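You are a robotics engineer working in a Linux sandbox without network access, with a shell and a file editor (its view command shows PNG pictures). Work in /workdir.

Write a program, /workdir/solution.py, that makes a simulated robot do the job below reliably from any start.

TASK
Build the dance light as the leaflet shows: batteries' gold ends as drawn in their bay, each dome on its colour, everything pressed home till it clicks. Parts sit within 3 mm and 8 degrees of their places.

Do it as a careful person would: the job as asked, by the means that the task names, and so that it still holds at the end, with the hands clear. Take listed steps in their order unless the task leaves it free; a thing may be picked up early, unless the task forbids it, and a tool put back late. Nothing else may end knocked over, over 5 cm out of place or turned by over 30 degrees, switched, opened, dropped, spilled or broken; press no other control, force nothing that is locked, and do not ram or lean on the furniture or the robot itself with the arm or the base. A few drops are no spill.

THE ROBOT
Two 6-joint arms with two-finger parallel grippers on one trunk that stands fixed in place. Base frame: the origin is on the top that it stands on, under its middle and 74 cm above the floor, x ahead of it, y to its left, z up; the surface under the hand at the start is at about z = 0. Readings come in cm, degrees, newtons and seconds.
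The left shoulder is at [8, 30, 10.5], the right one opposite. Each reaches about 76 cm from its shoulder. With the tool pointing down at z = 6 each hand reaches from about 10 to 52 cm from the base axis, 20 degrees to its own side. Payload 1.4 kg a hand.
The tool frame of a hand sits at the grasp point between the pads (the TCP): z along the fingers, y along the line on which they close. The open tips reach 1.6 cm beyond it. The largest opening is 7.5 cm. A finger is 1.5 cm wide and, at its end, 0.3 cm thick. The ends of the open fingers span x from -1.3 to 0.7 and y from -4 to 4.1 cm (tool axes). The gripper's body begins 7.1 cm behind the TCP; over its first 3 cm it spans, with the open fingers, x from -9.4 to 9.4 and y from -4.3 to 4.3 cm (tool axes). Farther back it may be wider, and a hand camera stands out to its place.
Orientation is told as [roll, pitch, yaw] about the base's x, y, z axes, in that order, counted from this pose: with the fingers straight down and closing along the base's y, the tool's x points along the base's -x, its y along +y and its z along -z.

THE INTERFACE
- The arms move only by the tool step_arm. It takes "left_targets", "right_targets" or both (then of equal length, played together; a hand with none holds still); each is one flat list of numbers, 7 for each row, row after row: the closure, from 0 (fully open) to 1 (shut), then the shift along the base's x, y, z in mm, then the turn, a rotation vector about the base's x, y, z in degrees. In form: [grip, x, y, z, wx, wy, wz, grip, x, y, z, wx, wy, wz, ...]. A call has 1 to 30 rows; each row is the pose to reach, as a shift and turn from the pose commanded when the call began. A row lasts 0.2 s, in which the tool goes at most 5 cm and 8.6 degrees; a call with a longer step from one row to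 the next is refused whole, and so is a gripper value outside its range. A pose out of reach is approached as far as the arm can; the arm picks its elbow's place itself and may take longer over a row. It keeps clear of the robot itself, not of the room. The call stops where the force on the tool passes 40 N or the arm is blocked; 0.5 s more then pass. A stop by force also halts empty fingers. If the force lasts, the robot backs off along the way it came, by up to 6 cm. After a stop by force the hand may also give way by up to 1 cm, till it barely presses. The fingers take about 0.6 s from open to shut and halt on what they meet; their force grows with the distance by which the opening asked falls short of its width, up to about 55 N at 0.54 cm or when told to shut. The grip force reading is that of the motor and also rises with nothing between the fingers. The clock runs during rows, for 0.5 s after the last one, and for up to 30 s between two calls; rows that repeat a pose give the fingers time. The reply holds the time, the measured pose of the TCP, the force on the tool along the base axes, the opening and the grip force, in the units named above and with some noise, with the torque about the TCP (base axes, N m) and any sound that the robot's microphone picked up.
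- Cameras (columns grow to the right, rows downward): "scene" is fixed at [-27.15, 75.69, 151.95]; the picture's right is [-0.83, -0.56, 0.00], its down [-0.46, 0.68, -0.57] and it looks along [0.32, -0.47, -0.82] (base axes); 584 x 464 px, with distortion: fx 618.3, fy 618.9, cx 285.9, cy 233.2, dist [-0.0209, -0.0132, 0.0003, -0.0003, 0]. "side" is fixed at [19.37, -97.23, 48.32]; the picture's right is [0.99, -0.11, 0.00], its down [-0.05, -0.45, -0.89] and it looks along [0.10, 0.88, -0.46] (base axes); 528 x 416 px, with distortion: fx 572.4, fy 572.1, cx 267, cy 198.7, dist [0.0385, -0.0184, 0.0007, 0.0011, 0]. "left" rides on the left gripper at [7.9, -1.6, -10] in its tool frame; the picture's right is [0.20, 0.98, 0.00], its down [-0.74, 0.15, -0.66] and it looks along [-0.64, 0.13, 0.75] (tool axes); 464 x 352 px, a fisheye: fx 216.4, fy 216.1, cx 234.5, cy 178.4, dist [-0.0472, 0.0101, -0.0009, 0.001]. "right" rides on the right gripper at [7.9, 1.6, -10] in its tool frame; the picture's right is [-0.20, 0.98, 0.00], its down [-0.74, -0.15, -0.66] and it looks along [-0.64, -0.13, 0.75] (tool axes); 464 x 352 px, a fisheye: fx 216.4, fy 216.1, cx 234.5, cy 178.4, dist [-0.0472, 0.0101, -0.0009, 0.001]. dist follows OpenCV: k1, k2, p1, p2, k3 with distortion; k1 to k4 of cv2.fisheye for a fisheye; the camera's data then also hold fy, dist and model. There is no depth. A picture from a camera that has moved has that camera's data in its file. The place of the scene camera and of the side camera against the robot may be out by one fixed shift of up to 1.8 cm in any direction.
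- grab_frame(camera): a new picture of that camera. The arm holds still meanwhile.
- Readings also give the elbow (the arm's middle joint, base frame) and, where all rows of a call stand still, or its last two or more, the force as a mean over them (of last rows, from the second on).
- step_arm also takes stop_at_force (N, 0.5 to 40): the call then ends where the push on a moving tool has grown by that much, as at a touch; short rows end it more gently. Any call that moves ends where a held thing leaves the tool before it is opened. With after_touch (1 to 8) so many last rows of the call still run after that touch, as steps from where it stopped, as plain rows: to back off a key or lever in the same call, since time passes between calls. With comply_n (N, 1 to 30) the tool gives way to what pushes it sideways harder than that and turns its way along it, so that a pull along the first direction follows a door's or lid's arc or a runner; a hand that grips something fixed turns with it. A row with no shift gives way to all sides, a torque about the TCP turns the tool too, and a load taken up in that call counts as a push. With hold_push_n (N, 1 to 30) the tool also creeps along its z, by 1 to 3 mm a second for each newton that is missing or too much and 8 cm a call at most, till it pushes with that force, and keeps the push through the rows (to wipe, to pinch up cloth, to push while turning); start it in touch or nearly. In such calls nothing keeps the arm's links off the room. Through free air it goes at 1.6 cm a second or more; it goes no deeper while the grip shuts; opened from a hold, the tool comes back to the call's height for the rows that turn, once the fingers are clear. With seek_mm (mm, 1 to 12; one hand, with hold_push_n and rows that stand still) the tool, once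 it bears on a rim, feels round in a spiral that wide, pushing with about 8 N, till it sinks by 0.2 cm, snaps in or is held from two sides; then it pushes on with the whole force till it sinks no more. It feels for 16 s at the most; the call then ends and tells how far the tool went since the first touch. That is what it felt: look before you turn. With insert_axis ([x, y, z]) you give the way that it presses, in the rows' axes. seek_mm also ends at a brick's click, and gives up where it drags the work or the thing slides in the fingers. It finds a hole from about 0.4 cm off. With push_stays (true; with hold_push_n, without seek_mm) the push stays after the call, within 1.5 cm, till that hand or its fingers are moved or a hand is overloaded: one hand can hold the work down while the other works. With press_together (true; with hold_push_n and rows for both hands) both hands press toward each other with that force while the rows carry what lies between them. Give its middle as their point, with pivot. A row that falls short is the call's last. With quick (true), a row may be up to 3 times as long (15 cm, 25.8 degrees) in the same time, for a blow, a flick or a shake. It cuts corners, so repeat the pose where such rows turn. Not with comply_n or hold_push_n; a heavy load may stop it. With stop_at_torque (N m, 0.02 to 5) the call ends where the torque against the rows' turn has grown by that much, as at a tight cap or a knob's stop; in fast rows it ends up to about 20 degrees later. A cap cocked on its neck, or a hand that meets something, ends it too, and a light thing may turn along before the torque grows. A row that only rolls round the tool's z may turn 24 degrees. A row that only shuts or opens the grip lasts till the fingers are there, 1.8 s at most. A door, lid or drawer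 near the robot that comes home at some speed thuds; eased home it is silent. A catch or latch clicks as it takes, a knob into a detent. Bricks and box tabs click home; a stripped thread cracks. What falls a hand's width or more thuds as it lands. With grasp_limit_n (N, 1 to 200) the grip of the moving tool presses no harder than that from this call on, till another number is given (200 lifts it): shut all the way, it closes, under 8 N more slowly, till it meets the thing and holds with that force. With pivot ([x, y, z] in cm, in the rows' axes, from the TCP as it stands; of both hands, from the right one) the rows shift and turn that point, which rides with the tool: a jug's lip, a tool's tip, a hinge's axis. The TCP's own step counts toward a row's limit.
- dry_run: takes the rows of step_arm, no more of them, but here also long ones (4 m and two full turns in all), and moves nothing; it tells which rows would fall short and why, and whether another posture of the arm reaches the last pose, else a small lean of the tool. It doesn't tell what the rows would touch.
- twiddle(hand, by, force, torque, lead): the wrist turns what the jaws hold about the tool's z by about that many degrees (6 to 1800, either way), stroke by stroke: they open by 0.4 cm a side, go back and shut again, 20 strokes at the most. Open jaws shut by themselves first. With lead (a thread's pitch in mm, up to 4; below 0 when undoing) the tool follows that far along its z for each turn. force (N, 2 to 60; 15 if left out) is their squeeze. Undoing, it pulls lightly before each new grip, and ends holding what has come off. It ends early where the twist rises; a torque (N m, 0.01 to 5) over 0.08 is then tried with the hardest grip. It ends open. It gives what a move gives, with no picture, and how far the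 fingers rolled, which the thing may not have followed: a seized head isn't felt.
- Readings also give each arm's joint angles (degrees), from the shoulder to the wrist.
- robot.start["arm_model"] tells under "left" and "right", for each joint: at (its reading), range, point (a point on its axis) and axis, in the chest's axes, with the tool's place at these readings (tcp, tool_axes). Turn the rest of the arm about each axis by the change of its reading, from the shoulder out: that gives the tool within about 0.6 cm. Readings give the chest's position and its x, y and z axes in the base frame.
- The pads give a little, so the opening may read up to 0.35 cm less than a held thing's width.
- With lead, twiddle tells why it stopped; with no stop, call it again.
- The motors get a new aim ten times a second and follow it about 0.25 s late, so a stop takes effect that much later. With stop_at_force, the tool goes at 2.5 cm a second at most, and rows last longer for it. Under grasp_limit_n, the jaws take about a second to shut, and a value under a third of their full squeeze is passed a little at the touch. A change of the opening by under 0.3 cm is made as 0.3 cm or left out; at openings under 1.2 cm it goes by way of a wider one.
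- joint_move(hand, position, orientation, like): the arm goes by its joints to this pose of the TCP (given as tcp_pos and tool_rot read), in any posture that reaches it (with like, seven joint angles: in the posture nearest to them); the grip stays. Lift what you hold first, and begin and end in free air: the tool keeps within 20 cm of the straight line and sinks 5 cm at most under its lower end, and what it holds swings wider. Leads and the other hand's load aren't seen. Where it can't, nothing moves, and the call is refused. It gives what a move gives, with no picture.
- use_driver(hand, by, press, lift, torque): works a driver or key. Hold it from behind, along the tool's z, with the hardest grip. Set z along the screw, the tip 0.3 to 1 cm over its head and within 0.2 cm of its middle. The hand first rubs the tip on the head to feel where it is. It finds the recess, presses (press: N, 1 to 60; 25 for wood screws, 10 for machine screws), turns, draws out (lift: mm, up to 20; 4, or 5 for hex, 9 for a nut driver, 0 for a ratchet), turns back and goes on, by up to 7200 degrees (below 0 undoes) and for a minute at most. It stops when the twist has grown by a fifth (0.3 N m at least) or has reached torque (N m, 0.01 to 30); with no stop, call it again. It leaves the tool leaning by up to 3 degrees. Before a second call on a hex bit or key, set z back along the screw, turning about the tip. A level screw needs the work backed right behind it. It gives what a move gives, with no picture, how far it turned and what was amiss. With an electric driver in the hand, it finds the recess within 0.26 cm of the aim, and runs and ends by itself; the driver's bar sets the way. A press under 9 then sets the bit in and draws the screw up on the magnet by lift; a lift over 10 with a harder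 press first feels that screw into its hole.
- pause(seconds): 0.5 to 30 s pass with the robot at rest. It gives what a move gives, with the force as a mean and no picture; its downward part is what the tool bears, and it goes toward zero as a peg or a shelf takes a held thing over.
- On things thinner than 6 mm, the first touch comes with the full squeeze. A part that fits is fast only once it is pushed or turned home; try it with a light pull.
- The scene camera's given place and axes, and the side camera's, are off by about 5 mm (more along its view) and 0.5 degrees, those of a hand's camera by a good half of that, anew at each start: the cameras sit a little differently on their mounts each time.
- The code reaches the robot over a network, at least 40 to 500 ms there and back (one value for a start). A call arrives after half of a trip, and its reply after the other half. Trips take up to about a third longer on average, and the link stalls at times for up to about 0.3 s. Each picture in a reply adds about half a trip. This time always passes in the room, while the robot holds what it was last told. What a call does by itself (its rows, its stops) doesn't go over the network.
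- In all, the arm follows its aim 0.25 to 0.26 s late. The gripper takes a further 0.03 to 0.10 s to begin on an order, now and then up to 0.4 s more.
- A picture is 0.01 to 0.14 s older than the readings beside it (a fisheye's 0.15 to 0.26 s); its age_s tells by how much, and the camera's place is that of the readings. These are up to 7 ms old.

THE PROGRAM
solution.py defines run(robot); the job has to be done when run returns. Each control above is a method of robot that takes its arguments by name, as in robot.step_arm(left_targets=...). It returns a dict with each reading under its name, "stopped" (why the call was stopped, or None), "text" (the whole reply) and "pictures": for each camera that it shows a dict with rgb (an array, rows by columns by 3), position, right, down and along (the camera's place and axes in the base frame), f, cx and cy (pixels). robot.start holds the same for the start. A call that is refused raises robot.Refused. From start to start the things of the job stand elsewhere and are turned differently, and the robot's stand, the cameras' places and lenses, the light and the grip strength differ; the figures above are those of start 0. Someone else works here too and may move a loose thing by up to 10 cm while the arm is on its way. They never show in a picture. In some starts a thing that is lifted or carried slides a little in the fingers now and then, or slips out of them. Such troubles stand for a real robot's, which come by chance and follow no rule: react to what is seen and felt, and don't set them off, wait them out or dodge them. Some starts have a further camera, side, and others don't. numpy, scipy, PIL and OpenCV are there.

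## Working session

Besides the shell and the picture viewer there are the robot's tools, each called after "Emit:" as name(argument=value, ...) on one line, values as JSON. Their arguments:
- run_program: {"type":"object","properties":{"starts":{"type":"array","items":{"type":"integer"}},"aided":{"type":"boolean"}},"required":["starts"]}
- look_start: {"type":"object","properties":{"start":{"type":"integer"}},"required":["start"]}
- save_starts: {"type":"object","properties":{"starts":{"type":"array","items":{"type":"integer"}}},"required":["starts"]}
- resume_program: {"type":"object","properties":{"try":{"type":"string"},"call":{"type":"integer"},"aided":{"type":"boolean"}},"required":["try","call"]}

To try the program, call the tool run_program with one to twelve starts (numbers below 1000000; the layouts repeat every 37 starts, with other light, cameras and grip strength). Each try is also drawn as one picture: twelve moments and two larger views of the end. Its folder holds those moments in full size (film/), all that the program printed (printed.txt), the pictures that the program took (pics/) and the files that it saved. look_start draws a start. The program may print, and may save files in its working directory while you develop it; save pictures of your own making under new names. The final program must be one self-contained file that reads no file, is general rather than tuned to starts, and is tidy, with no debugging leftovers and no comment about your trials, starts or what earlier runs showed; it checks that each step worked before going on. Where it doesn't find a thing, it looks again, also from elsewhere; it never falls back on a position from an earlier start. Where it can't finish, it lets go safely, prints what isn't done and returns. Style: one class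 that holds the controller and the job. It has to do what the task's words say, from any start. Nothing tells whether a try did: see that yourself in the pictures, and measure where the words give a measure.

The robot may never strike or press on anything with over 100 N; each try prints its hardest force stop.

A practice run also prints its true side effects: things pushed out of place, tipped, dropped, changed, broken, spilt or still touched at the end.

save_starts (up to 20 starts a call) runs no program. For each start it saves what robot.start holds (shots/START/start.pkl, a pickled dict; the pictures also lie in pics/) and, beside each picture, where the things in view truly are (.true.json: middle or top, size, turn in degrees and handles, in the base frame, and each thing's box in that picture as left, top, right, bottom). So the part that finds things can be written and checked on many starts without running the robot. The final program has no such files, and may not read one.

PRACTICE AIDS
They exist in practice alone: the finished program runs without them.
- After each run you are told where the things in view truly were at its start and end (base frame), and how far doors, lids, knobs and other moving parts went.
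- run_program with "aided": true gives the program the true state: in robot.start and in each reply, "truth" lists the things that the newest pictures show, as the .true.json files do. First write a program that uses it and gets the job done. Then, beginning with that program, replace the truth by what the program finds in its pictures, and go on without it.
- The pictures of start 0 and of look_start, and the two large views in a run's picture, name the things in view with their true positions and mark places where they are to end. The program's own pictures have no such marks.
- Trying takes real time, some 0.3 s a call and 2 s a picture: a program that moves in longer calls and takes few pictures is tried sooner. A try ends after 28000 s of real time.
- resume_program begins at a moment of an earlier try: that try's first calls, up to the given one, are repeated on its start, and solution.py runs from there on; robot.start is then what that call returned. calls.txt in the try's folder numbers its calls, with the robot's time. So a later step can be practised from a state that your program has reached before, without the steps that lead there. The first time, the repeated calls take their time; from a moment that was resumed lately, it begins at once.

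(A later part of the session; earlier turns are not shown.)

```bash
cd /workdir; cat src/m_plan.py src/n_handle.py
```

```text
    # ---- planning

    def place_of(self, part):
        for arm in self.arms:
            if arm.held is part:
                return self.tool(arm) @ part.grasp
        return self.kit @ part.seat if part.built else part.pose

    def rate(self, arm, part, tools, width, goal=None):
        """How good each pose of the tool is for taking or leaving a part, or for pressing it home at a goal."""
        shape, tools = tools.shape[:-2], tools.reshape(-1, 4, 4)
        score = np.full(len(tools), -np.inf)
        slant = angle_between(tools[:, :3, :3] @ arm.seat[:3, 3], Z)
        able = np.flatnonzero((tools[:, 2, 2] < 0.35) & (np.abs(tools[:, 2, 1]) < 0.55) & ((slant < 62) | (goal is None)))
        q = self.postures(arm, tools[able])
        able, q = able[joint_margin(q) > 2], q[joint_margin(q) > 2]
        margin = np.minimum(joint_margin(q), joint_margin(self.postures(arm, shift(0, 0, HOVER) @ tools[able])))
        if len(able):
            gap = self.gap(arm, q, min(width, OPENING), ignore=part, load=False)
            ease = roominess(gap) + np.minimum(margin, 12) / 6 - 8 * np.abs(tools[able, 2, 1])
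            ease -= np.maximum(65 - q[:, 2], 0) / (20 if goal is None else 7)
            for failure in self.failures:
                ease -= 1.5 * np.exp(-(norm((tools[able] - failure)[:, :3].reshape(-1, 12) * np.tile([4, 4, 4, 0.6], 3))) ** 2 / 2)
            if goal is not None:
                wound = wind_up(arm.side, q, goal[:3, 3], 22)
                ease -= np.abs(wound).max(1) / 12 + np.maximum(np.abs(wound).max(1) - MOST_WIND_UP, 0) / 2
                ease -= np.maximum(slant[able] - 40, 0) / 8 + 20 * (joint_margin(q + wound) < 0)
            score[able] = np.where((gap > -0.25) & (margin > 1), ease, -np.inf)
        return score.reshape(shape)

    def options(self, arm, part, pose, holds, grip, home=False):
        """For each way to hold the part at a pose, the best pose of the tool and its score."""
        level = pose if part.kind == 'cover' else frame(pose[:3, 3], pose[:3, 2])
        tools = level @ spins(part.kind) @ holds[:, None]
        scores = self.rate(arm, part, tools, grip.width + RELEASE_GAP if home else grip.opening, pose if home else None)
        return tools[np.arange(len(holds)), scores.argmax(1)], scores.max(1)

    def ends(self, part, pose, arms, home=False):
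        """The options of each arm and grip for one end of a part's way."""
        return {(arm.name, k): self.options(arm, part, pose, grip.holds, grip, home)
                for arm in arms for k, grip in enumerate(grips(part.kind)) if grip.firm or not home}

    def carry(self, part, starts, finishes):
        """The best way to carry a part in one grasp, from the options at both ends."""
        plans = []
        for name, k in sorted(starts.keys() & finishes.keys()):
            grip, (takes, taking), (leaves, leaving) = grips(part.kind)[k], starts[name, k], finishes[name, k]
            best = (taking + leaving + grip.merit).argmax()
            plans.append(Record(arm=self.arms[name == 'right'], grip=grip, height=grip.heights[best], rest=None,
                                take=takes[best], leave=leaves[best], taking=taking[best],
                                score=taking[best] + leaving[best] + grip.merit[best]))
        return max(plans, key=lambda plan: plan.score)

    def free_spots(self, part):
        """Places with room all round on the table or a mat."""
        places = np.stack(combinations(np.arange(12, 48, 2.0), np.arange(-50, 51, 2.0)), 1)
        spots = np.c_[places, ground(self.room, places)]
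        size = 6.5 if part.kind in ('ball', 'cover', 'spindle') else 4.5
        around = spots[:, None] + np.vstack([circle(size, 0, 12), circle(size / 2, 0, 7), circle(0, 0, 1)])
        even = (ground(self.room, around) == spots[:, 2:]) & (at_cells(mean_over(self.room.open, (9, 9)), around) > 0.7)
        return spots[even.all(1) & (clearance(around + 0.5 * Z, 0.0, self.solids(self.arms[0], part)) > 0.45)]

    def rests(self, part, homes):
        """Poses in which to put a part down, with how well it can be carried home from each; the best first."""
        kind, spots, rests = KINDS[part.kind], self.random.permutation(self.free_spots(part))[:50], []
        ways = [resting_poses(part.kind, 30)[len(kind.stands):]]
        ways += [shift(0, 0, kind.foot) @ turn(2, np.arange(0, 180, 30))] if kind.foot is not None else []
        for resting in ways if len(spots) else ():
            poses = (shift(spots)[:, None] @ resting).reshape(-1, 4, 4)
            worth = np.full(len(poses), -np.inf)
            for (name, k), (_, leaving) in homes.items():
                arm, grip = self.arms[name == 'right'], grips(part.kind)[k]
                holds, balls = turn(2, [0, 180]) @ grip.holds[:, None], hand_balls(arm.side, grip.opening)
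                over_table = (apply(resting[0] @ holds, balls[:, :3])[..., 2] - balls[:, 3]).min(2).max(1)
                hope = leaving + grip.merit + roominess(over_table)
                order = np.argsort(-hope)
                usable = order[np.sort(np.unique(grip.leans[order], return_index=True)[1])][:10]
                scores = self.rate(arm, part, poses[:, None, None] @ holds[usable], grip.opening).max(2)
                worth = np.maximum(worth, (scores + (leaving + grip.merit)[usable]).max(1))
            rests += [rest for rest in zip(worth, poses) if np.isfinite(rest[0])]
        return sorted(rests, key=lambda rest: -rest[0])

    def plan(self, part, arms):
        """How to carry a part home, or else to a rest from where that is easier."""
        starts, homes = self.ends(part, part.pose, arms), self.ends(part, self.kit @ part.seat, self.arms, True)
        best = self.carry(part, starts, homes)
        ideal = max((leaving + grips(part.kind)[k].merit).max() for (_, k), (_, leaving) in homes.items())
        if best.score < ideal + 4 - RELAY_COST:
            rests = self.rests(part, homes)
            for worth, pose in rests[:8] + rests[8:300:12]:
                if worth - RELAY_COST > best.score + 0.3:
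                    plan = self.carry(part, starts, self.ends(part, pose, arms))
                    if np.isfinite(plan.score):
                        plan.rest, plan.score = pose, min(plan.score + 1 - min(plan.taking, 0), worth) - RELAY_COST
                        best = max(best, plan, key=lambda plan: plan.score)
        if not np.isfinite(best.score):
            best.arm = min(arms, key=lambda arm: -arm.side * part.pose[1, 3])
        return best

    def easiest(self, steps):
        """Of the steps that may come next and the loose parts for them, the pair that is easiest to do."""
        pairs = [(step, part) for step in steps for part in self.like(step) if not part.built]
        if len(pairs) < 2:
            return pairs[0] if pairs else None
        starts = {id(part): part for _, part in pairs}
        starts = {key: self.ends(part, part.pose, self.arms) for key, part in starts.items()}
        homes = {id(step): self.ends(step, self.kit @ step.seat, self.arms, True) for step in steps}
        return max(pairs, key=lambda pair: max(self.carry(pair[1], starts[id(pair[1])], homes[id(pair[0])]).score, -9)
                   - 3 * pair[0].attempts)
    # ---- handling a part

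    def inspect(self, arm, part):
        """Looks closely at a loose part, from as many sides as it takes to be sure how it lies."""
        middle, views = middle_of(part.kind, part.pose), []
        reach = 22 if part.kind in ('ball', 'cover') else 16
        choices = np.vstack([self.viewpoints(arm, middle, reach + more, 48, 2000, 1.5) for more in (0, 5, 11)])
        sights = (self.tool(arm, choices) @ arm.seat)[:, :3, 3] - middle
        cost, apart, fit = 2 * angle_between(sights, Z) + 10 * norm(sights), np.full(len(choices), 45.0), -1
        for _ in range(min(5, len(choices))):
            best = (cost + np.abs(choices - arm.q).max(1) - 7 * np.minimum(apart, 35 + 5 * len(views))).argmin()
            apart = np.minimum(apart, angle_between(sights, sights[best]))
            views += self.tour(arm, [choices[best]])
            if len(views) >= 2 + (part.kind in ('knob', 'ball', 'spindle')):
                pose, fit, lead = locate_closely(views, part, levels_near(self.room, middle))
                self.note('inspect', len(views), middle_of(part.kind, pose) - middle, pose[:3, 2], fit, lead)
                if fit > KINDS[part.kind].least + 0.2 and lead > 0.1 or fit < KINDS[part.kind].least - 0.15 or len(views) > 3:
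                    break
        if fit < KINDS[part.kind].least:
            self.mistakes.append(part)
            self.parts = [other for other in self.parts if other is not part]
            raise Setback('the %s is not where it was seen' % part.kind)
        part.pose = pose

    def resight(self, views, part, pose, axes, spread, sways=(0,)):
        """Where a part is, and how well it fits there, going by pictures that are all taken from about one side."""
        poses = axes @ turn(1, np.array(sways)) @ invert(axes) @ pose
        rough = scan(views, part, poses, 0.6, 0.08, middle_of(part.kind, pose) - views[-1].pose[:3, 3], 0.15)[0]
        pose = refine(views, part.kind, rough, rough @ invert(pose) @ axes, spread, (0.15, 0.1, 0.1))
        return pose, match(views, part.kind, pose)

    def pick(self, part, plan):
        arm, middle = plan.arm, middle_of(part.kind, part.pose)
        self.set_grip(arm, plan.grip.opening)
        self.travel(arm, self.postures(arm, shift(0, 0, HOVER) @ plan.take))
        view = mask_hand(self.look(arm), arm.width + 0.2, 0)
        pose, fit = self.resight([view], part, part.pose, shift(middle), [0.15, 0.15, 0.1, 0.5, 0.5, 1.5])
        self.note('hover', middle_of(part.kind, pose) - middle, fit, looks_right([view], part, pose))
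        if fit + looks_right([view], part, pose) < -0.05:
            raise Setback('the %s is no longer under the hand' % part.kind)
        take = plan.take
        if fit > 0.35 + 0.1 * (part.kind == 'ball'):
            take, part.pose = pose @ invert(part.pose) @ take, pose
        self.glide(arm, shift(0, 0, 0.7) @ take)
        self.glide(arm, take, 0.25)
        self.settle(arm, take, FINGER_TIP * Z, [0.13, 0.13, 0.16], 3)
        self.set_grip(arm, 0, grasp_limit_n=GRIP_FORCE if plan.grip.firm else NIP_FORCE)
        grasp = invert(self.tool(arm)) @ part.pose
        pinch = apply(grasp, plan.height * Z)
        arm.held, part.grip, part.pinch, part.grasp = part, plan.grip, pinch * [1, 0, 1], shift(0, -pinch[1], 0) @ grasp
        self.note('shut', arm.width, pinch)
        if not self.is_held(arm):
            self.let_go(arm)
            raise Setback('the fingers missed the %s' % part.kind)

    def lift(self, arm):
        self.glide(arm, shift(0, 0, 1) @ self.tool(arm), 0.4)
        self.glide(arm, shift(0, 0, HOVER - 0.5) @ self.tool(arm))

    def is_held(self, arm):
        grip = arm.held.grip
        return grip.play[0] < arm.width - grip.width < grip.play[1]

    def see_held(self, arm, views, sways=(0,)):
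        """Learns from pictures how the part sits in the fingers."""
        part, tool = arm.held, self.tool(arm)
        if not self.is_held(arm):
            raise Setback('the %s has slipped' % part.kind)
        views = [mask_hand(view, arm.width + 0.3, 0) for view in views]
        for view in views:
            view.pose, view.plain = tool @ invert(view.tool) @ view.pose, False
        before = tool @ part.grasp
        pose, fit = self.resight(views, part, before, tool @ shift(part.pinch), [0.1, 0.1, 0.1, 0.7, 1.5, 0.7], sways)
        part.grasp = invert(tool) @ pose
        self.note('held', apply(pose, KINDS[part.kind].nose * Z) - apply(before, KINDS[part.kind].nose * Z),
                  angle_between(pose[:3, 2], before[:3, 2]), fit, arm.width)

    def see_ball(self, arm, goal):
        """Learns how the ball hangs over the spindle, with the other hand's camera looking on from the side."""
        other, spindle = self.other(arm), self.like(Record(kind='spindle', colour=None))[0]
        if is_parked(other):
            target = goal[:3, 3] - 2 * Z
            choices = np.vstack([self.viewpoints(other, target, reach, 88, 5000) for reach in (20, 24, 28, 33)])
            sights = (self.tool(other, choices) @ other.seat)[:, :3, 3] - target
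            cost = 2 * np.abs(angle_between(sights, Z) - 78) - 90 * np.abs(unit(sights) @ self.tool(arm)[:3, 1]) + 2 * norm(sights)
            view = next((view for q in choices[np.argsort(cost)[:4]] for view in self.tour(other, [q])), None)
            if view is None:
                return
        else:
            view = self.look(other)
        place = goal @ invert(arm.held.seat) @ spindle.seat
        seen, fit = self.resight([view], spindle, place, place, [0.1, 0.1, 0.1, 0.05, 0.05, 0.05])
        self.note('spindle', (seen - place)[:3, 3], fit, view.pose[:3, 3] - goal[:3, 3], self.tool(arm)[:3, 1])
        if fit > 0.3:
            view.pose = place @ invert(seen) @ view.pose
        view.field, view.tool = view.free, self.tool(arm)
        self.see_held(arm, [self.look(arm), view], np.arange(-26, 27, 2))

    def holding_at(self, arm, goal, like):
        """The tool's pose, near another, that puts the held part at a goal."""
        part = arm.held
        return nearest_twin(part.kind, goal, like @ part.grasp) @ invert(part.grasp)

    def bring_over(self, arm, leave):
        """Holds the part over its seat and looks at both; gives the seat's pose and the tool's pose there."""
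        part, checked = arm.held, False
        for _ in range(4):
            goal = self.kit @ part.seat
            above = shift(0, 0, KINDS[part.kind].clear + 1.5) @ self.holding_at(arm, goal, leave)
            aside = shift(2.5 * unit(self.kit[:3, :3] @ (HUB - part.seat[:3, 3] + 0.1 * X) * [1, 1, 0]) + 1.5 * Z) @ above
            q = self.postures(arm, np.array([aside, shift(0, 0, 1.5) @ above, above]))
            q = q[joint_margin(q) > 0]
            if not len(q):
                raise NoWay('the place of the %s is out of reach' % part.kind)
            self.travel(arm, q[np.minimum(self.gap(arm, q), 1.0).argmax()])
            self.forget_kit(0.05, 0.15)
            views = [self.look(arm)]
            kit = self.sight_kit(arm, views[0])
            if kit is None and not checked:
                self.find_base(arm)
                checked = True
            elif norm((self.kit @ part.seat - goal)[:3, 3]) < 1:
                self.glide(arm, above)
                views.append(self.look(arm))
                kit = next(kit for kit in (self.sight_kit(arm, views[1]), kit, self.kit) if kit is not None)
                self.see_held(arm, views)
                goal = kit @ part.seat
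                if part.kind == 'ball':
                    self.see_ball(arm, goal)
                tool = self.holding_at(arm, goal, leave)
                if joint_margin(self.postures(arm, tool)) > -1:
                    return goal, tool
            (leave,), (score,) = self.options(arm, part, self.kit @ part.seat, invert(part.grasp)[None], part.grip, True)
            if not score > -3:
                break
        raise Setback('the %s cannot be brought over its place in this grasp' % part.kind)

    def press_home(self, arm, point, forces):
        """Presses the held part down where it is, harder and harder till it clicks, and eases off again."""
        tool = self.tool(arm)
        for force in forces:
            if not self.clicked:
                self.press(arm, tool, point, force)
                self.note('press', force, (self.tool(arm) - tool)[:3, 3], arm.force, self.clicked, self.reply['stopped'])
        self.press(arm, shift(0, 0, -0.1) @ tool, point, 0)

    def peck(self, arm, goal, tool):
        """Feels for the hole, always where it most likely is, and presses there; True once the part sits in it."""
        part, kind = arm.held, KINDS[arm.held.kind]
        nose, mouth = apply(part.grasp, kind.nose * Z), apply(goal, kind.nose * Z)
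        swings = part.kind == 'ball'  # it is held so far from its nose that a touch may turn it in the fingers
        steps = np.arange(-0.72, 0.73, 0.04)
        holes = np.stack(combinations(steps, steps, steps[::2]), 1).reshape(len(steps) ** 2, -1, 3)
        sight = unit(apply(tool, arm.seat[:3, 3]) - mouth)
        doubt = ((0.08 + 0.012 * norm(nose - part.pinch)) ** 2 * np.eye(3) + 0.17 ** 2 * np.outer(sight, sight)
                 + 0.08 ** 2 * np.outer(Z, Z))
        # How likely it is that the hole is at each place and depth, and that this grasp can make the part click, or cannot.
        belief = np.multiply.outer([0.9, 0.1], (1 + (holes @ np.linalg.inv(doubt) * holes).sum(-1) / 4) ** -3.5)
        places, depths = holes[:, 0] * [1, 1, 0], holes[0, :, 2]
        nearness = np.exp(-(norm(places[:, None] - places) / kind.catch) ** 2 / 2)
        bias, presses, self.clicked = np.zeros(3), 0, False

        def miss():
            return apply(self.tool(arm), nose) - mouth

        def likely(height):
            return (1 + (height / 0.1) ** 2 / 3) ** -2
        self.glide(arm, shift(0, 0, kind.clear + 0.4) @ tool, 0.4)
        for count in range(14):
            sought = belief[int(belief[1].sum() > 0.7 * belief.sum())]
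            aim = places[(nearness @ sought.sum(1)).argmax()] + Z * np.average(depths, weights=sought.sum(0))
            if count:
                self.glide(arm, shift(miss() * [1, 1, 0] + (aim[2] + kind.rim + 0.35) * Z) @ tool, 0.3)
                if swings:
                    self.see_ball(arm, goal)
                    nose, tool = apply(part.grasp, kind.nose * Z), self.holding_at(arm, goal, tool)
            seated = shift(aim - bias) @ tool
            hover = shift(0, 0, kind.rim + (0.3 if count else 0.45)) @ seated
            self.glide(arm, hover, 0.3)
            self.settle(arm, hover, nose, [0.08, 0.08, 0.27], 2)
            way = self.line(arm, shift(0, 0, kind.rim - 0.2) @ seated)
            for height in (kind.rim / 2, 0) if swings else (0,):
                self.press(arm, shift(0, 0, height) @ seated, mouth, 2, way)
                touch, way = miss(), ()
                if touch[2] > aim[2] + height + 0.3:
                    break
            bias += 0.5 * (touch - aim) * [1, 1, 0]
            inside = 0.9 * np.exp(-(norm(places - touch * [1, 1, 0]) / (1.2 * kind.catch)) ** 3)[:, None]
            sunk = belief * inside * likely(touch[2] - depths - 0.08)
            stuck = belief * (1 - inside) * (likely(touch[2] - depths - kind.rim + 0.08) + 0.003)
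            chance = sunk[0].sum() / (sunk + stuck).sum()
            self.note('peck', aim, touch, arm.force[2], chance, sunk[1].sum() / (sunk + stuck).sum())
            if not self.clicked and (touch[2] < -0.9 or not self.is_held(arm)):
                break
            if chance > 0.12 or self.clicked:
                self.press_home(arm, mouth, (18, 25) if chance > 0.4 else (18,))
                sunk[0] *= 0.03 if chance > 0.4 else 0.2
                presses += 1
            if self.clicked:
                return True
            if swings and touch[2] < aim[2] + 0.4:
                self.see_ball(arm, goal)
                if norm((self.place_of(part) - goal)[:3, 3]) < 0.55:
                    return True
            elif sunk.sum() > 0.9 * (sunk + stuck).sum():
                return True
            belief = (sunk + stuck) / (sunk + stuck).sum()
            if presses > 3:
                break
        self.glide(arm, shift(miss() * [1, 1, 0] + (kind.clear + 1.5) * Z) @ tool, 0.5)
        return False

    def hook(self, arm, goal, tool):
        """Sets the cover into its close recess with one corner first, then presses; True once it has clicked."""
        inset, height, tilt, yaw = HOOKING.T
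        self.clicked = False
        for count, (x, y) in enumerate(2 * [(1, 1), (-1, -1), (1, -1), (-1, 1)]):
            corner, steep = goal @ shift(PLATE * [x, y, 0]), 1 + 0.3 * (count > 3)
            tools = (corner @ shift(-x * inset, -y * inset, height) @ turn(0, -2.7 * y * steep * tilt)
                     @ turn(1, 4.8 * x * steep * tilt) @ turn(2, yaw) @ invert(corner) @ tool)
            q = self.postures(arm, tools[1:])
            if not joint_margin(q).min() > -1 or not self.is_held(arm):
                continue
            self.glide(arm, tools[0], 0.3)
            self.settle(arm, tools[0], apply(invert(tool), corner[:3, 3]), [0.1, 0.1, 0.25], 2)
            load = np.minimum(np.arange(len(q)) / 3, 1)[:, None] * wind_up(arm.side, q[0], goal[:3, 3], 4)
            self.send(arm, self.lead(arm, q) + load)
            self.note('hook', count, untwist(invert(goal) @ self.tool(arm) @ invert(tool) @ goal), arm.force)
            self.press_home(arm, goal[:3, 3], (18, 25))
            if self.clicked:
                return True
            self.glide(arm, shift(0, 0, 1.2) @ self.tool(arm), 0.4)
        return False

    def regrasp(self, arm):
        """Lets go of a part that sits in its hole and takes it again in the grasp that is best for pressing."""
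        part = arm.held
        self.let_go(arm)
        homes = self.ends(part, self.kit @ part.seat, self.arms, True)
        plan = self.carry(part, homes, homes)
        part.pose, plan.take = shift(0, 0, 0.3) @ self.kit @ part.seat, shift(0, 0, 0.3) @ plan.take
        self.note('regrasp', plan.arm.name, plan.take[:3, 2], plan.score)
        self.pick(part, plan)
        return plan

    def insert(self, part, plan):
        feel = self.hook if part.kind == 'cover' else self.peck
        for _ in range(3):
            if feel(plan.arm, *self.bring_over(plan.arm, plan.leave)) and not self.clicked:
                plan = self.regrasp(plan.arm)
                self.press_home(plan.arm, part.pose[:3, 3], (18, 26))
                if not self.clicked:
                    self.lift(plan.arm)
            if self.clicked:
                part.built = True
                return self.let_go(plan.arm)
        raise Setback('the %s did not click home' % part.kind)

    def lay_down(self, arm, rest, leave):
        part = arm.held
        tool, middle = self.holding_at(arm, rest, leave), middle_of(part.kind, rest)
        self.travel(arm, self.postures(arm, shift(0, 0, HOVER) @ tool))
        self.glide(arm, shift(0, 0, 0.5) @ tool)
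        self.press(arm, tool, middle, 2)
        self.press(arm, self.tool(arm), middle, 0)
        part.pose = shift((self.tool(arm) - tool)[:3, 3] * [1, 1, 0]) @ rest
        self.let_go(arm)

    def put_aside(self, arm):
        """Lays down what the hand holds, where it can well be taken again."""
        part = arm.held
        rests = [rest for _, rest in self.rests(part, self.ends(part, self.kit @ part.seat, self.arms, True))[:300]]
        as_held = shift(0, 0, -(skin(part.kind, 8) @ (self.tool(arm) @ part.grasp)[2, :3]).min())
        as_held[:3, :3] = (self.tool(arm) @ part.grasp)[:3, :3]
        for count, rest in enumerate(2 * (rests + list(shift(self.free_spots(part)) @ as_held))):
            (leave,), (score,) = self.options(arm, part, rest, invert(part.grasp)[None], part.grip)
            if score > 2 - count / 50:
                return self.lay_down(arm, rest, leave)
        raise Setback('there is no place for the %s' % part.kind)

    def let_go(self, arm):
        self.set_grip(arm, arm.held.grip.width + RELEASE_GAP)
        arm.held = None
        self.lift(arm)

    def build_in(self, part):
        """Brings a loose part home, by way of a better place on the table if need be."""
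        for _ in range(4):
            arm, pose = self.plan(part, self.arms).arm, part.pose
            self.inspect(arm, part)
            plan = self.plan(part, self.arms if angle_between(pose[:3, 2], part.pose[:3, 2]) > 40 else [arm])
            if plan.arm is not arm:
                continue
            if not np.isfinite(plan.score):
                raise Setback('there is no way to take the %s' % part.kind)
            self.note('plan', plan.arm.name, plan.rest is None or plan.rest[:3, 3], plan.score, plan.grip.width, plan.take[:3, 2], plan.leave[:3, 2],
                      self.postures(plan.arm, plan.leave))
            try:
                self.pick(part, plan)
                self.lift(plan.arm)
                if plan.rest is None:
                    return self.insert(part, plan)
                self.lay_down(plan.arm, plan.rest, plan.leave)
            except Setback:
                self.failures += [plan.take, plan.leave]
                raise
        raise Setback('the %s could not be brought into a good grasp' % part.kind)
```

```bash
cd /workdir; cat src/p_job.py src/e_room.py
```

```text
    # ---- the job

    def get_ready(self):
        for arm in self.arms:
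            self.follow(arm, [PARKED])
        for arm in self.arms:
            self.calibrate(arm)

    def battery_seats(self):
        """The poses of the batteries, as they are drawn on the floor of their bay."""
        arm, sides = self.arms[int(apply(self.kit, BAY)[1] < 0)], np.zeros(2)
        for reach in (22, 25, 28) * 2:
            for view in self.tour(arm, list(self.viewpoints(arm, apply(self.kit, BAY), reach, 25, 3000)[:1])):
                if self.sight_kit(arm, view) is not None:
                    sides += [gold_side(view, self.kit, seat) for seat in BATTERY_SEATS]
            self.note('gold', sides)
            if np.abs(sides).min() > 0.2:
                return [frame([BAY[0], seat, 2.1], side * Y) for seat, side in zip(BATTERY_SEATS, sides)]
        raise Setback('the drawing in the battery bay cannot be made out')

    def recover(self):
        """Frees the hands after a setback and takes the arms out of the way."""
        for arm in self.arms:
            if arm.held:
                self.set_grip(arm, 0)
                if self.is_held(arm):
                    self.put_aside(arm)
                else:
                    self.parts = [part for part in self.parts if part is not arm.held]
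                    self.let_go(arm)
        for arm in sorted(self.arms, key=lambda arm: -np.abs(arm.q - PARKED).max()):
            self.park(arm)

    def persist(self, action, *arguments):
        """Tries an action till it has worked."""
        for attempt in range(ATTEMPTS):
            try:
                if attempt:
                    self.recover()
                return action(*arguments)
            except (Setback, self.robot.Refused) as setback:
                print('Setback: %s' % setback)
        raise Setback('gave up')

    def do_one(self, steps):
        """Does one of the steps that may come next."""
        steps = [step for step in steps if not step.done]
        if not steps:
            return
        if len([part for part in self.parts if part.kind == steps[0].kind and not part.built]) < len(steps):
            self.take_stock()
        pair = self.easiest(steps)
        if pair is None:
            raise Setback('no %s is to be found' % steps[0].kind)
        step, part = pair
        self.note('=====', step.kind, step.colour, step.seat[:3, 3], part.pose[:3, 3])
        step.attempts, part.seat = step.attempts + 1, step.seat
        try:
            self.build_in(part)
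        finally:
            step.done = part.built

    def prepare(self):
        self.persist(self.get_ready)
        self.persist(self.take_stock)
        for step, seat in zip(self.stages[0], self.persist(self.battery_seats)):
            step.seat = seat

    def build(self):
        """Does the steps of the leaflet in their order; within a stage the order is free."""
        try:
            self.prepare()
            for steps in self.stages:
                while not all(step.done for step in steps):
                    self.persist(self.do_one, steps)
        except Setback:
            pass
        self.stand_clear()
        left = [' '.join(filter(None, (step.colour, step.kind))) for steps in self.stages for step in steps if not step.done]
        print('Not done: ' + ', '.join(left) if left else 'The dance light is built.')

    def stand_clear(self):
        """Ends with empty hands, away from the work."""
        try:
            self.persist(self.recover)
        except Setback:
            for arm in self.arms:
                self.set_grip(arm, OPENING)


def run(robot):
    DanceLight(robot).build()
# ---------------------------------------------------------------- seeing the room

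CELL = 0.25
CELLS = np.stack(np.meshgrid(np.arange(0, 84, CELL), np.arange(-72, 72, CELL), indexing='ij'), -1)
MAT_SIZE = np.array([29.4, 21.0])
LEAFLET_SIZE, LEAFLET_LEAN = (42, 30), 27
TUB_SIZE, WOOD_HEIGHT = np.array([30.5, 21, 11]), 0.8


def clarity(view, points, pixels=None):
    """How well a picture shows points on the table: best from near and above."""
    away = view.pose[:3, 3] - points
    return (30 * np.maximum(away[..., 2], 0) / norm(away) ** 2) ** 3 * is_free(view, project(view, points) if pixels is None else pixels)


def clearest(views, place):
    """The two or three pictures that show a place best."""
    marks = np.array([clarity(view, np.r_[place, 1] + circle(1.5, 0, 4)).min() for view in views])
    return [views[k] for rank, k in enumerate(np.argsort(-marks)[:3]) if marks[k] >= (0, 0.03, 0.2)[rank] * marks.max()]


def overhead(views, height, *names, backdrop=None):
    """Maps of a level plane: how well each cell is seen, and how much it has of each of the named looks.

    With a backdrop, only what is seen against its cells counts.
    """
    points = np.dstack([CELLS, np.broadcast_to(height, CELLS.shape[:2])]).astype(np.float32)
    seen, maps = 1e-3, [0] * len(names)
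    for view in views:
        pixels, eye = project(view, points), view.pose[:3, 3]
        weight = np.float32(clarity(view, points, pixels))
        if backdrop is not None:
            weight *= at_cells(backdrop, points + (points - eye) * points[..., 2:] / (eye[2] - points[..., 2:]))
        seen = seen + weight
        maps = [total + weight * look_at(view, name, pixels) for total, name in zip(maps, names)]
    return [seen] + [total / seen for total in maps]


def mean_over(chart, size):
    """The mean of a map over a rectangle round each cell."""
    cells = 2 * np.round(np.array(size) / CELL / 2).astype(int) + 1
    return cv2.blur(np.float32(chart), (int(cells[1]), int(cells[0])), borderType=cv2.BORDER_CONSTANT)


def peaks(chart, apart, least, most):
    """The places of a map's highest peaks."""
    chart, found = chart.copy(), []
    while len(found) < most and chart.max() > least:
        found.append(CELLS[np.unravel_index(chart.argmax(), chart.shape)])
        chart[norm(CELLS - found[-1]) < apart] = 0
    return found


def at_cells(chart, places):
    return sample(np.float32(chart), ((places[..., :2] - CELLS[0, 0]) / CELL)[..., ::-1])


def patches(mask, least):
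    """The upright rectangles (middle, half size) round a map's patches that cover at least so much."""
    stats = cv2.connectedComponentsWithStats(np.uint8(mask))[2][1:]
    return [(CELLS[0, 0] + CELL * (np.array([top, left]) + np.array([rows - 1, columns - 1]) / 2),
             CELL * np.array([rows, columns]) / 2) for left, top, columns, rows, area in stats if area * CELL ** 2 > least]


def room_round(solids, height):
    """How far each cell of a level plane is from the solids."""
    points = np.dstack([CELLS, np.broadcast_to(height, CELLS.shape[:2])])
    return np.min([distance(solid, points) for solid in solids], 0)


def ground(room, places):
    """The height of the table, or of a mat, at the places."""
    return MAT * np.any([(np.abs(places[..., :2] - mat) < MAT_SIZE / 2).all(-1) for mat in room.mats], 0)


def map_room(views):
    """The mats, the leaflet, the tub and the wall, and which cells are open table."""
    mat = overhead(views, MAT, 'mat')[1]
    room = Record(mats=peaks(mean_over(mat, MAT_SIZE), MAT_SIZE[0], 0.4, 2))
    if len(room.mats) < 2:
        return None
    room.solids = [box(shift(*middle, MAT / 2), (*MAT_SIZE / 2, MAT / 2)) for middle in room.mats]

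    seen, paper, table = overhead(views, 0, 'paper', 'table')
    strip = mean_over(paper, (1.5, LEAFLET_SIZE[0]))
    behind_mats = np.abs(CELLS[..., 0] - room.mats[0][0] - MAT_SIZE[0] / 2) < MAT_SIZE[0] / 2
    foot = peaks((np.roll(strip, -3, 0) - np.roll(strip, 4, 0)) * behind_mats, 1, 0.25, 1)
    if not foot:
        return None
    x, y, yaw = combinations(np.arange(-1.5, 1.6, CELL), np.arange(-6, 6.1, 0.5), np.arange(-10, 11))
    feet = shift(foot[0][0] + x, foot[0][1] + y, 0) @ turn(2, yaw)
    inside = np.stack(combinations((0.4, 0.9), np.linspace(-0.49, 0.49, 40) * LEAFLET_SIZE[0], [0]), 1)
    foot = feet[(at_cells(paper, apply(feet, inside)) - at_cells(paper, apply(feet, inside - 1.3 * X))).sum(1).argmax()]
    tall = [box(foot @ turn(1, LEAFLET_LEAN) @ shift(10, 0, LEAFLET_SIZE[1] / 2),
                (10.2, LEAFLET_SIZE[0] / 2 + 0.5, LEAFLET_SIZE[1] / 2 + 0.5))]

    tub = mean_over(overhead(views, TUB_SIZE[2], 'tub')[1] - 0.2, TUB_SIZE[:2])
    tall += [box(shift(*middle, TUB_SIZE[2] / 2), TUB_SIZE / 2 + 0.8) for middle in peaks(tub, 1, 0.05, 1)]

    beside = np.abs(np.abs(CELLS[0, :, 1] - foot[1, 3]) - LEAFLET_SIZE[0] / 2 - 18) < 10
    rows = np.average(table[:, beside], 1, seen[:, beside]) > 0.4
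    wall = foot[0, 3] + np.clip(CELLS[rows, 0, 0].max(initial=0) - foot[0, 3], 15, 21)  # the leaflet leans toward it
    tall.append(box(shift(wall + 10, 0, 30), (10, 90, 30)))

    bare = cv2.morphologyEx(np.uint8(table + mat > 0.5), cv2.MORPH_CLOSE, np.ones((41, 41), np.uint8)) > 0
    room.open = bare & (room_round(tall + ROBOT_FEET, 0.1) > 0.3) & (CELLS[..., 0] > 5)
    room.solids += tall
    return room


def find_wood(views, room, parts):
    """The wooden rings, rails and holders on the mats."""
    wood = (overhead(views, MAT + 0.6, 'wood')[1] > 0.4) & (mean_over(ground(room, CELLS), (1.5, 1.5)) > 0.99 * MAT)
    for part in parts:
        if part.kind in ('battery', 'dome', 'ball'):
            wood &= norm(CELLS - part.pose[:2, 3]) > 0.5 + np.abs(skin(part.kind, 8) @ part.pose[:2, :3].T).max()
    return [box(shift(*middle, MAT + WOOD_HEIGHT / 2), (*half, WOOD_HEIGHT / 2), half.min())
            for middle, half in patches(wood, 0.4)]


def cover_chart(edges):
    """How much like the outline of the cover a map's edges are round each cell."""
    points = np.stack(combinations(*[np.arange(-28, 29) * CELL] * 2, [0]), 1)
    best = 0
    for yaw in range(0, 180, 6):
        away = distance(box(turn(2, yaw), PLATE * [1, 1, 100]), points).reshape(57, 57)
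        rim, inner = np.abs(away) < 0.3, (away < -0.6) & (away > -1.6)
        best = np.maximum(best, cv2.filter2D(np.float32(edges), -1, np.float32(rim / rim.sum() - inner / inner.sum())))
    return best


def levels_near(room, place):
    """The heights of what a part near a place may rest on."""
    return np.unique(ground(room, place[:2] + circle(2, 0, 8)[:, :2]))


def find_parts(views, room, where):
    """The parts that rest on the given cells, the plainest first."""
    level = ground(room, CELLS)
    *colours, gold, pale, wood, mat, table, edges = overhead(
        views, level + 1.2, *HUES, 'gold', 'pale', 'wood', 'mat', 'table', 'glitter', backdrop=room.open)[1:]
    flat = overhead(views, level + 0.3, 'glitter', backdrop=room.open)[1]
    glitter = mean_over(overhead(views, level + 4.2, 'glitter')[1], (5, 5)) * (room_round(room.solids[2:], 3.75) > 3)
    odd = mean_over(0.5 * edges + 0.5 * np.where(level > 0, 1 - mat, 1 - table) - wood, (1.5, 1.5))
    odd *= (mean_over(room.open, (6, 6)) > 0.99) * (1 - 3 * np.abs(mean_over(level, (3, 3)) - level))
    # What to look for: kinds, colour, a map of where they may be, its least peak, how many peaks, and how far off.
    searches = [(['dome'], colour, mean_over(chart, (2, 2)), 0.35, 3, 1.0) for colour, chart in zip(HUES, colours)]
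    searches += [(['battery'], None, mean_over(gold, (1.5, 1.5)), 0.25, 6, 2.2),
                 (['ball'], None, glitter, 0.3, 3, 2.4),
                 (['cover'], None, cover_chart(flat), 0.06, 5, 1.0),
                 (['bulb', 'knob'], None, mean_over(pale, (1, 1)), 0.3, 14, 0.8),
                 (['spindle'], None, odd, 0.3, 6, 1.2)]
    parts, space = [], np.where(where & room.open, 9.0, 0.0)
    for kinds, colour, chart, least, most, reach in searches:
        margin = 0.3 if 'bulb' in kinds else 0.9
        for place in peaks(chart * (space > margin), 1.3 * max(reach, KINDS[kinds[0]].width), least, most):
            if at_cells(space, place) > margin:
                near = clearest(views, place)
                guesses = [Record(kind=kind, colour=colour, seat=None, built=False) for kind in kinds]
                for part in guesses:
                    part.pose, part.fit, _ = locate(near, part, place, levels_near(room, place), reach, 30)
                part = max(guesses, key=lambda part: part.fit - 0.14 * (part.kind == 'knob'))
                DEBUG.append((kinds, colour, place, at_cells(chart, place).round(2), [round(float(f.fit), 2) for f in guesses], middle_of(part.kind, part.pose), part.pose[:3, 2]))
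                part.fit -= 0.12 * (part.kind == 'spindle' and part.pose[2, 2] < 0.5)
                if part.fit > KINDS[part.kind].least:
                    parts.append(part)
                    space = np.minimum(space, room_round(part_solids(part.kind, part.pose), middle_of(part.kind, part.pose)[2]))
    return sorted(parts, key=lambda part: -part.fit)
DEBUG = []


def gold_side(view, kit, seat):
    """Above zero if the battery drawn on the bay's floor at a seat has its gold end toward the base's y."""
    total = 0
    for sign in (1, -1):
        points = apply(kit, np.stack(combinations(BAY[0] + np.array([-0.5, 0, 0.5]), seat + sign * np.array([0.9, 1.3, 1.7]),
                                                  [BAY[2]]), 1))
        pixels = project(view, points)
        colours = sample(view.rgb, pixels)[is_free(view, pixels) & ~hidden(view, points, kit_solids(kit))]
        if len(colours) < 6:
            return 0
        total += sign * warmth(colours.mean(0))
    return total
```

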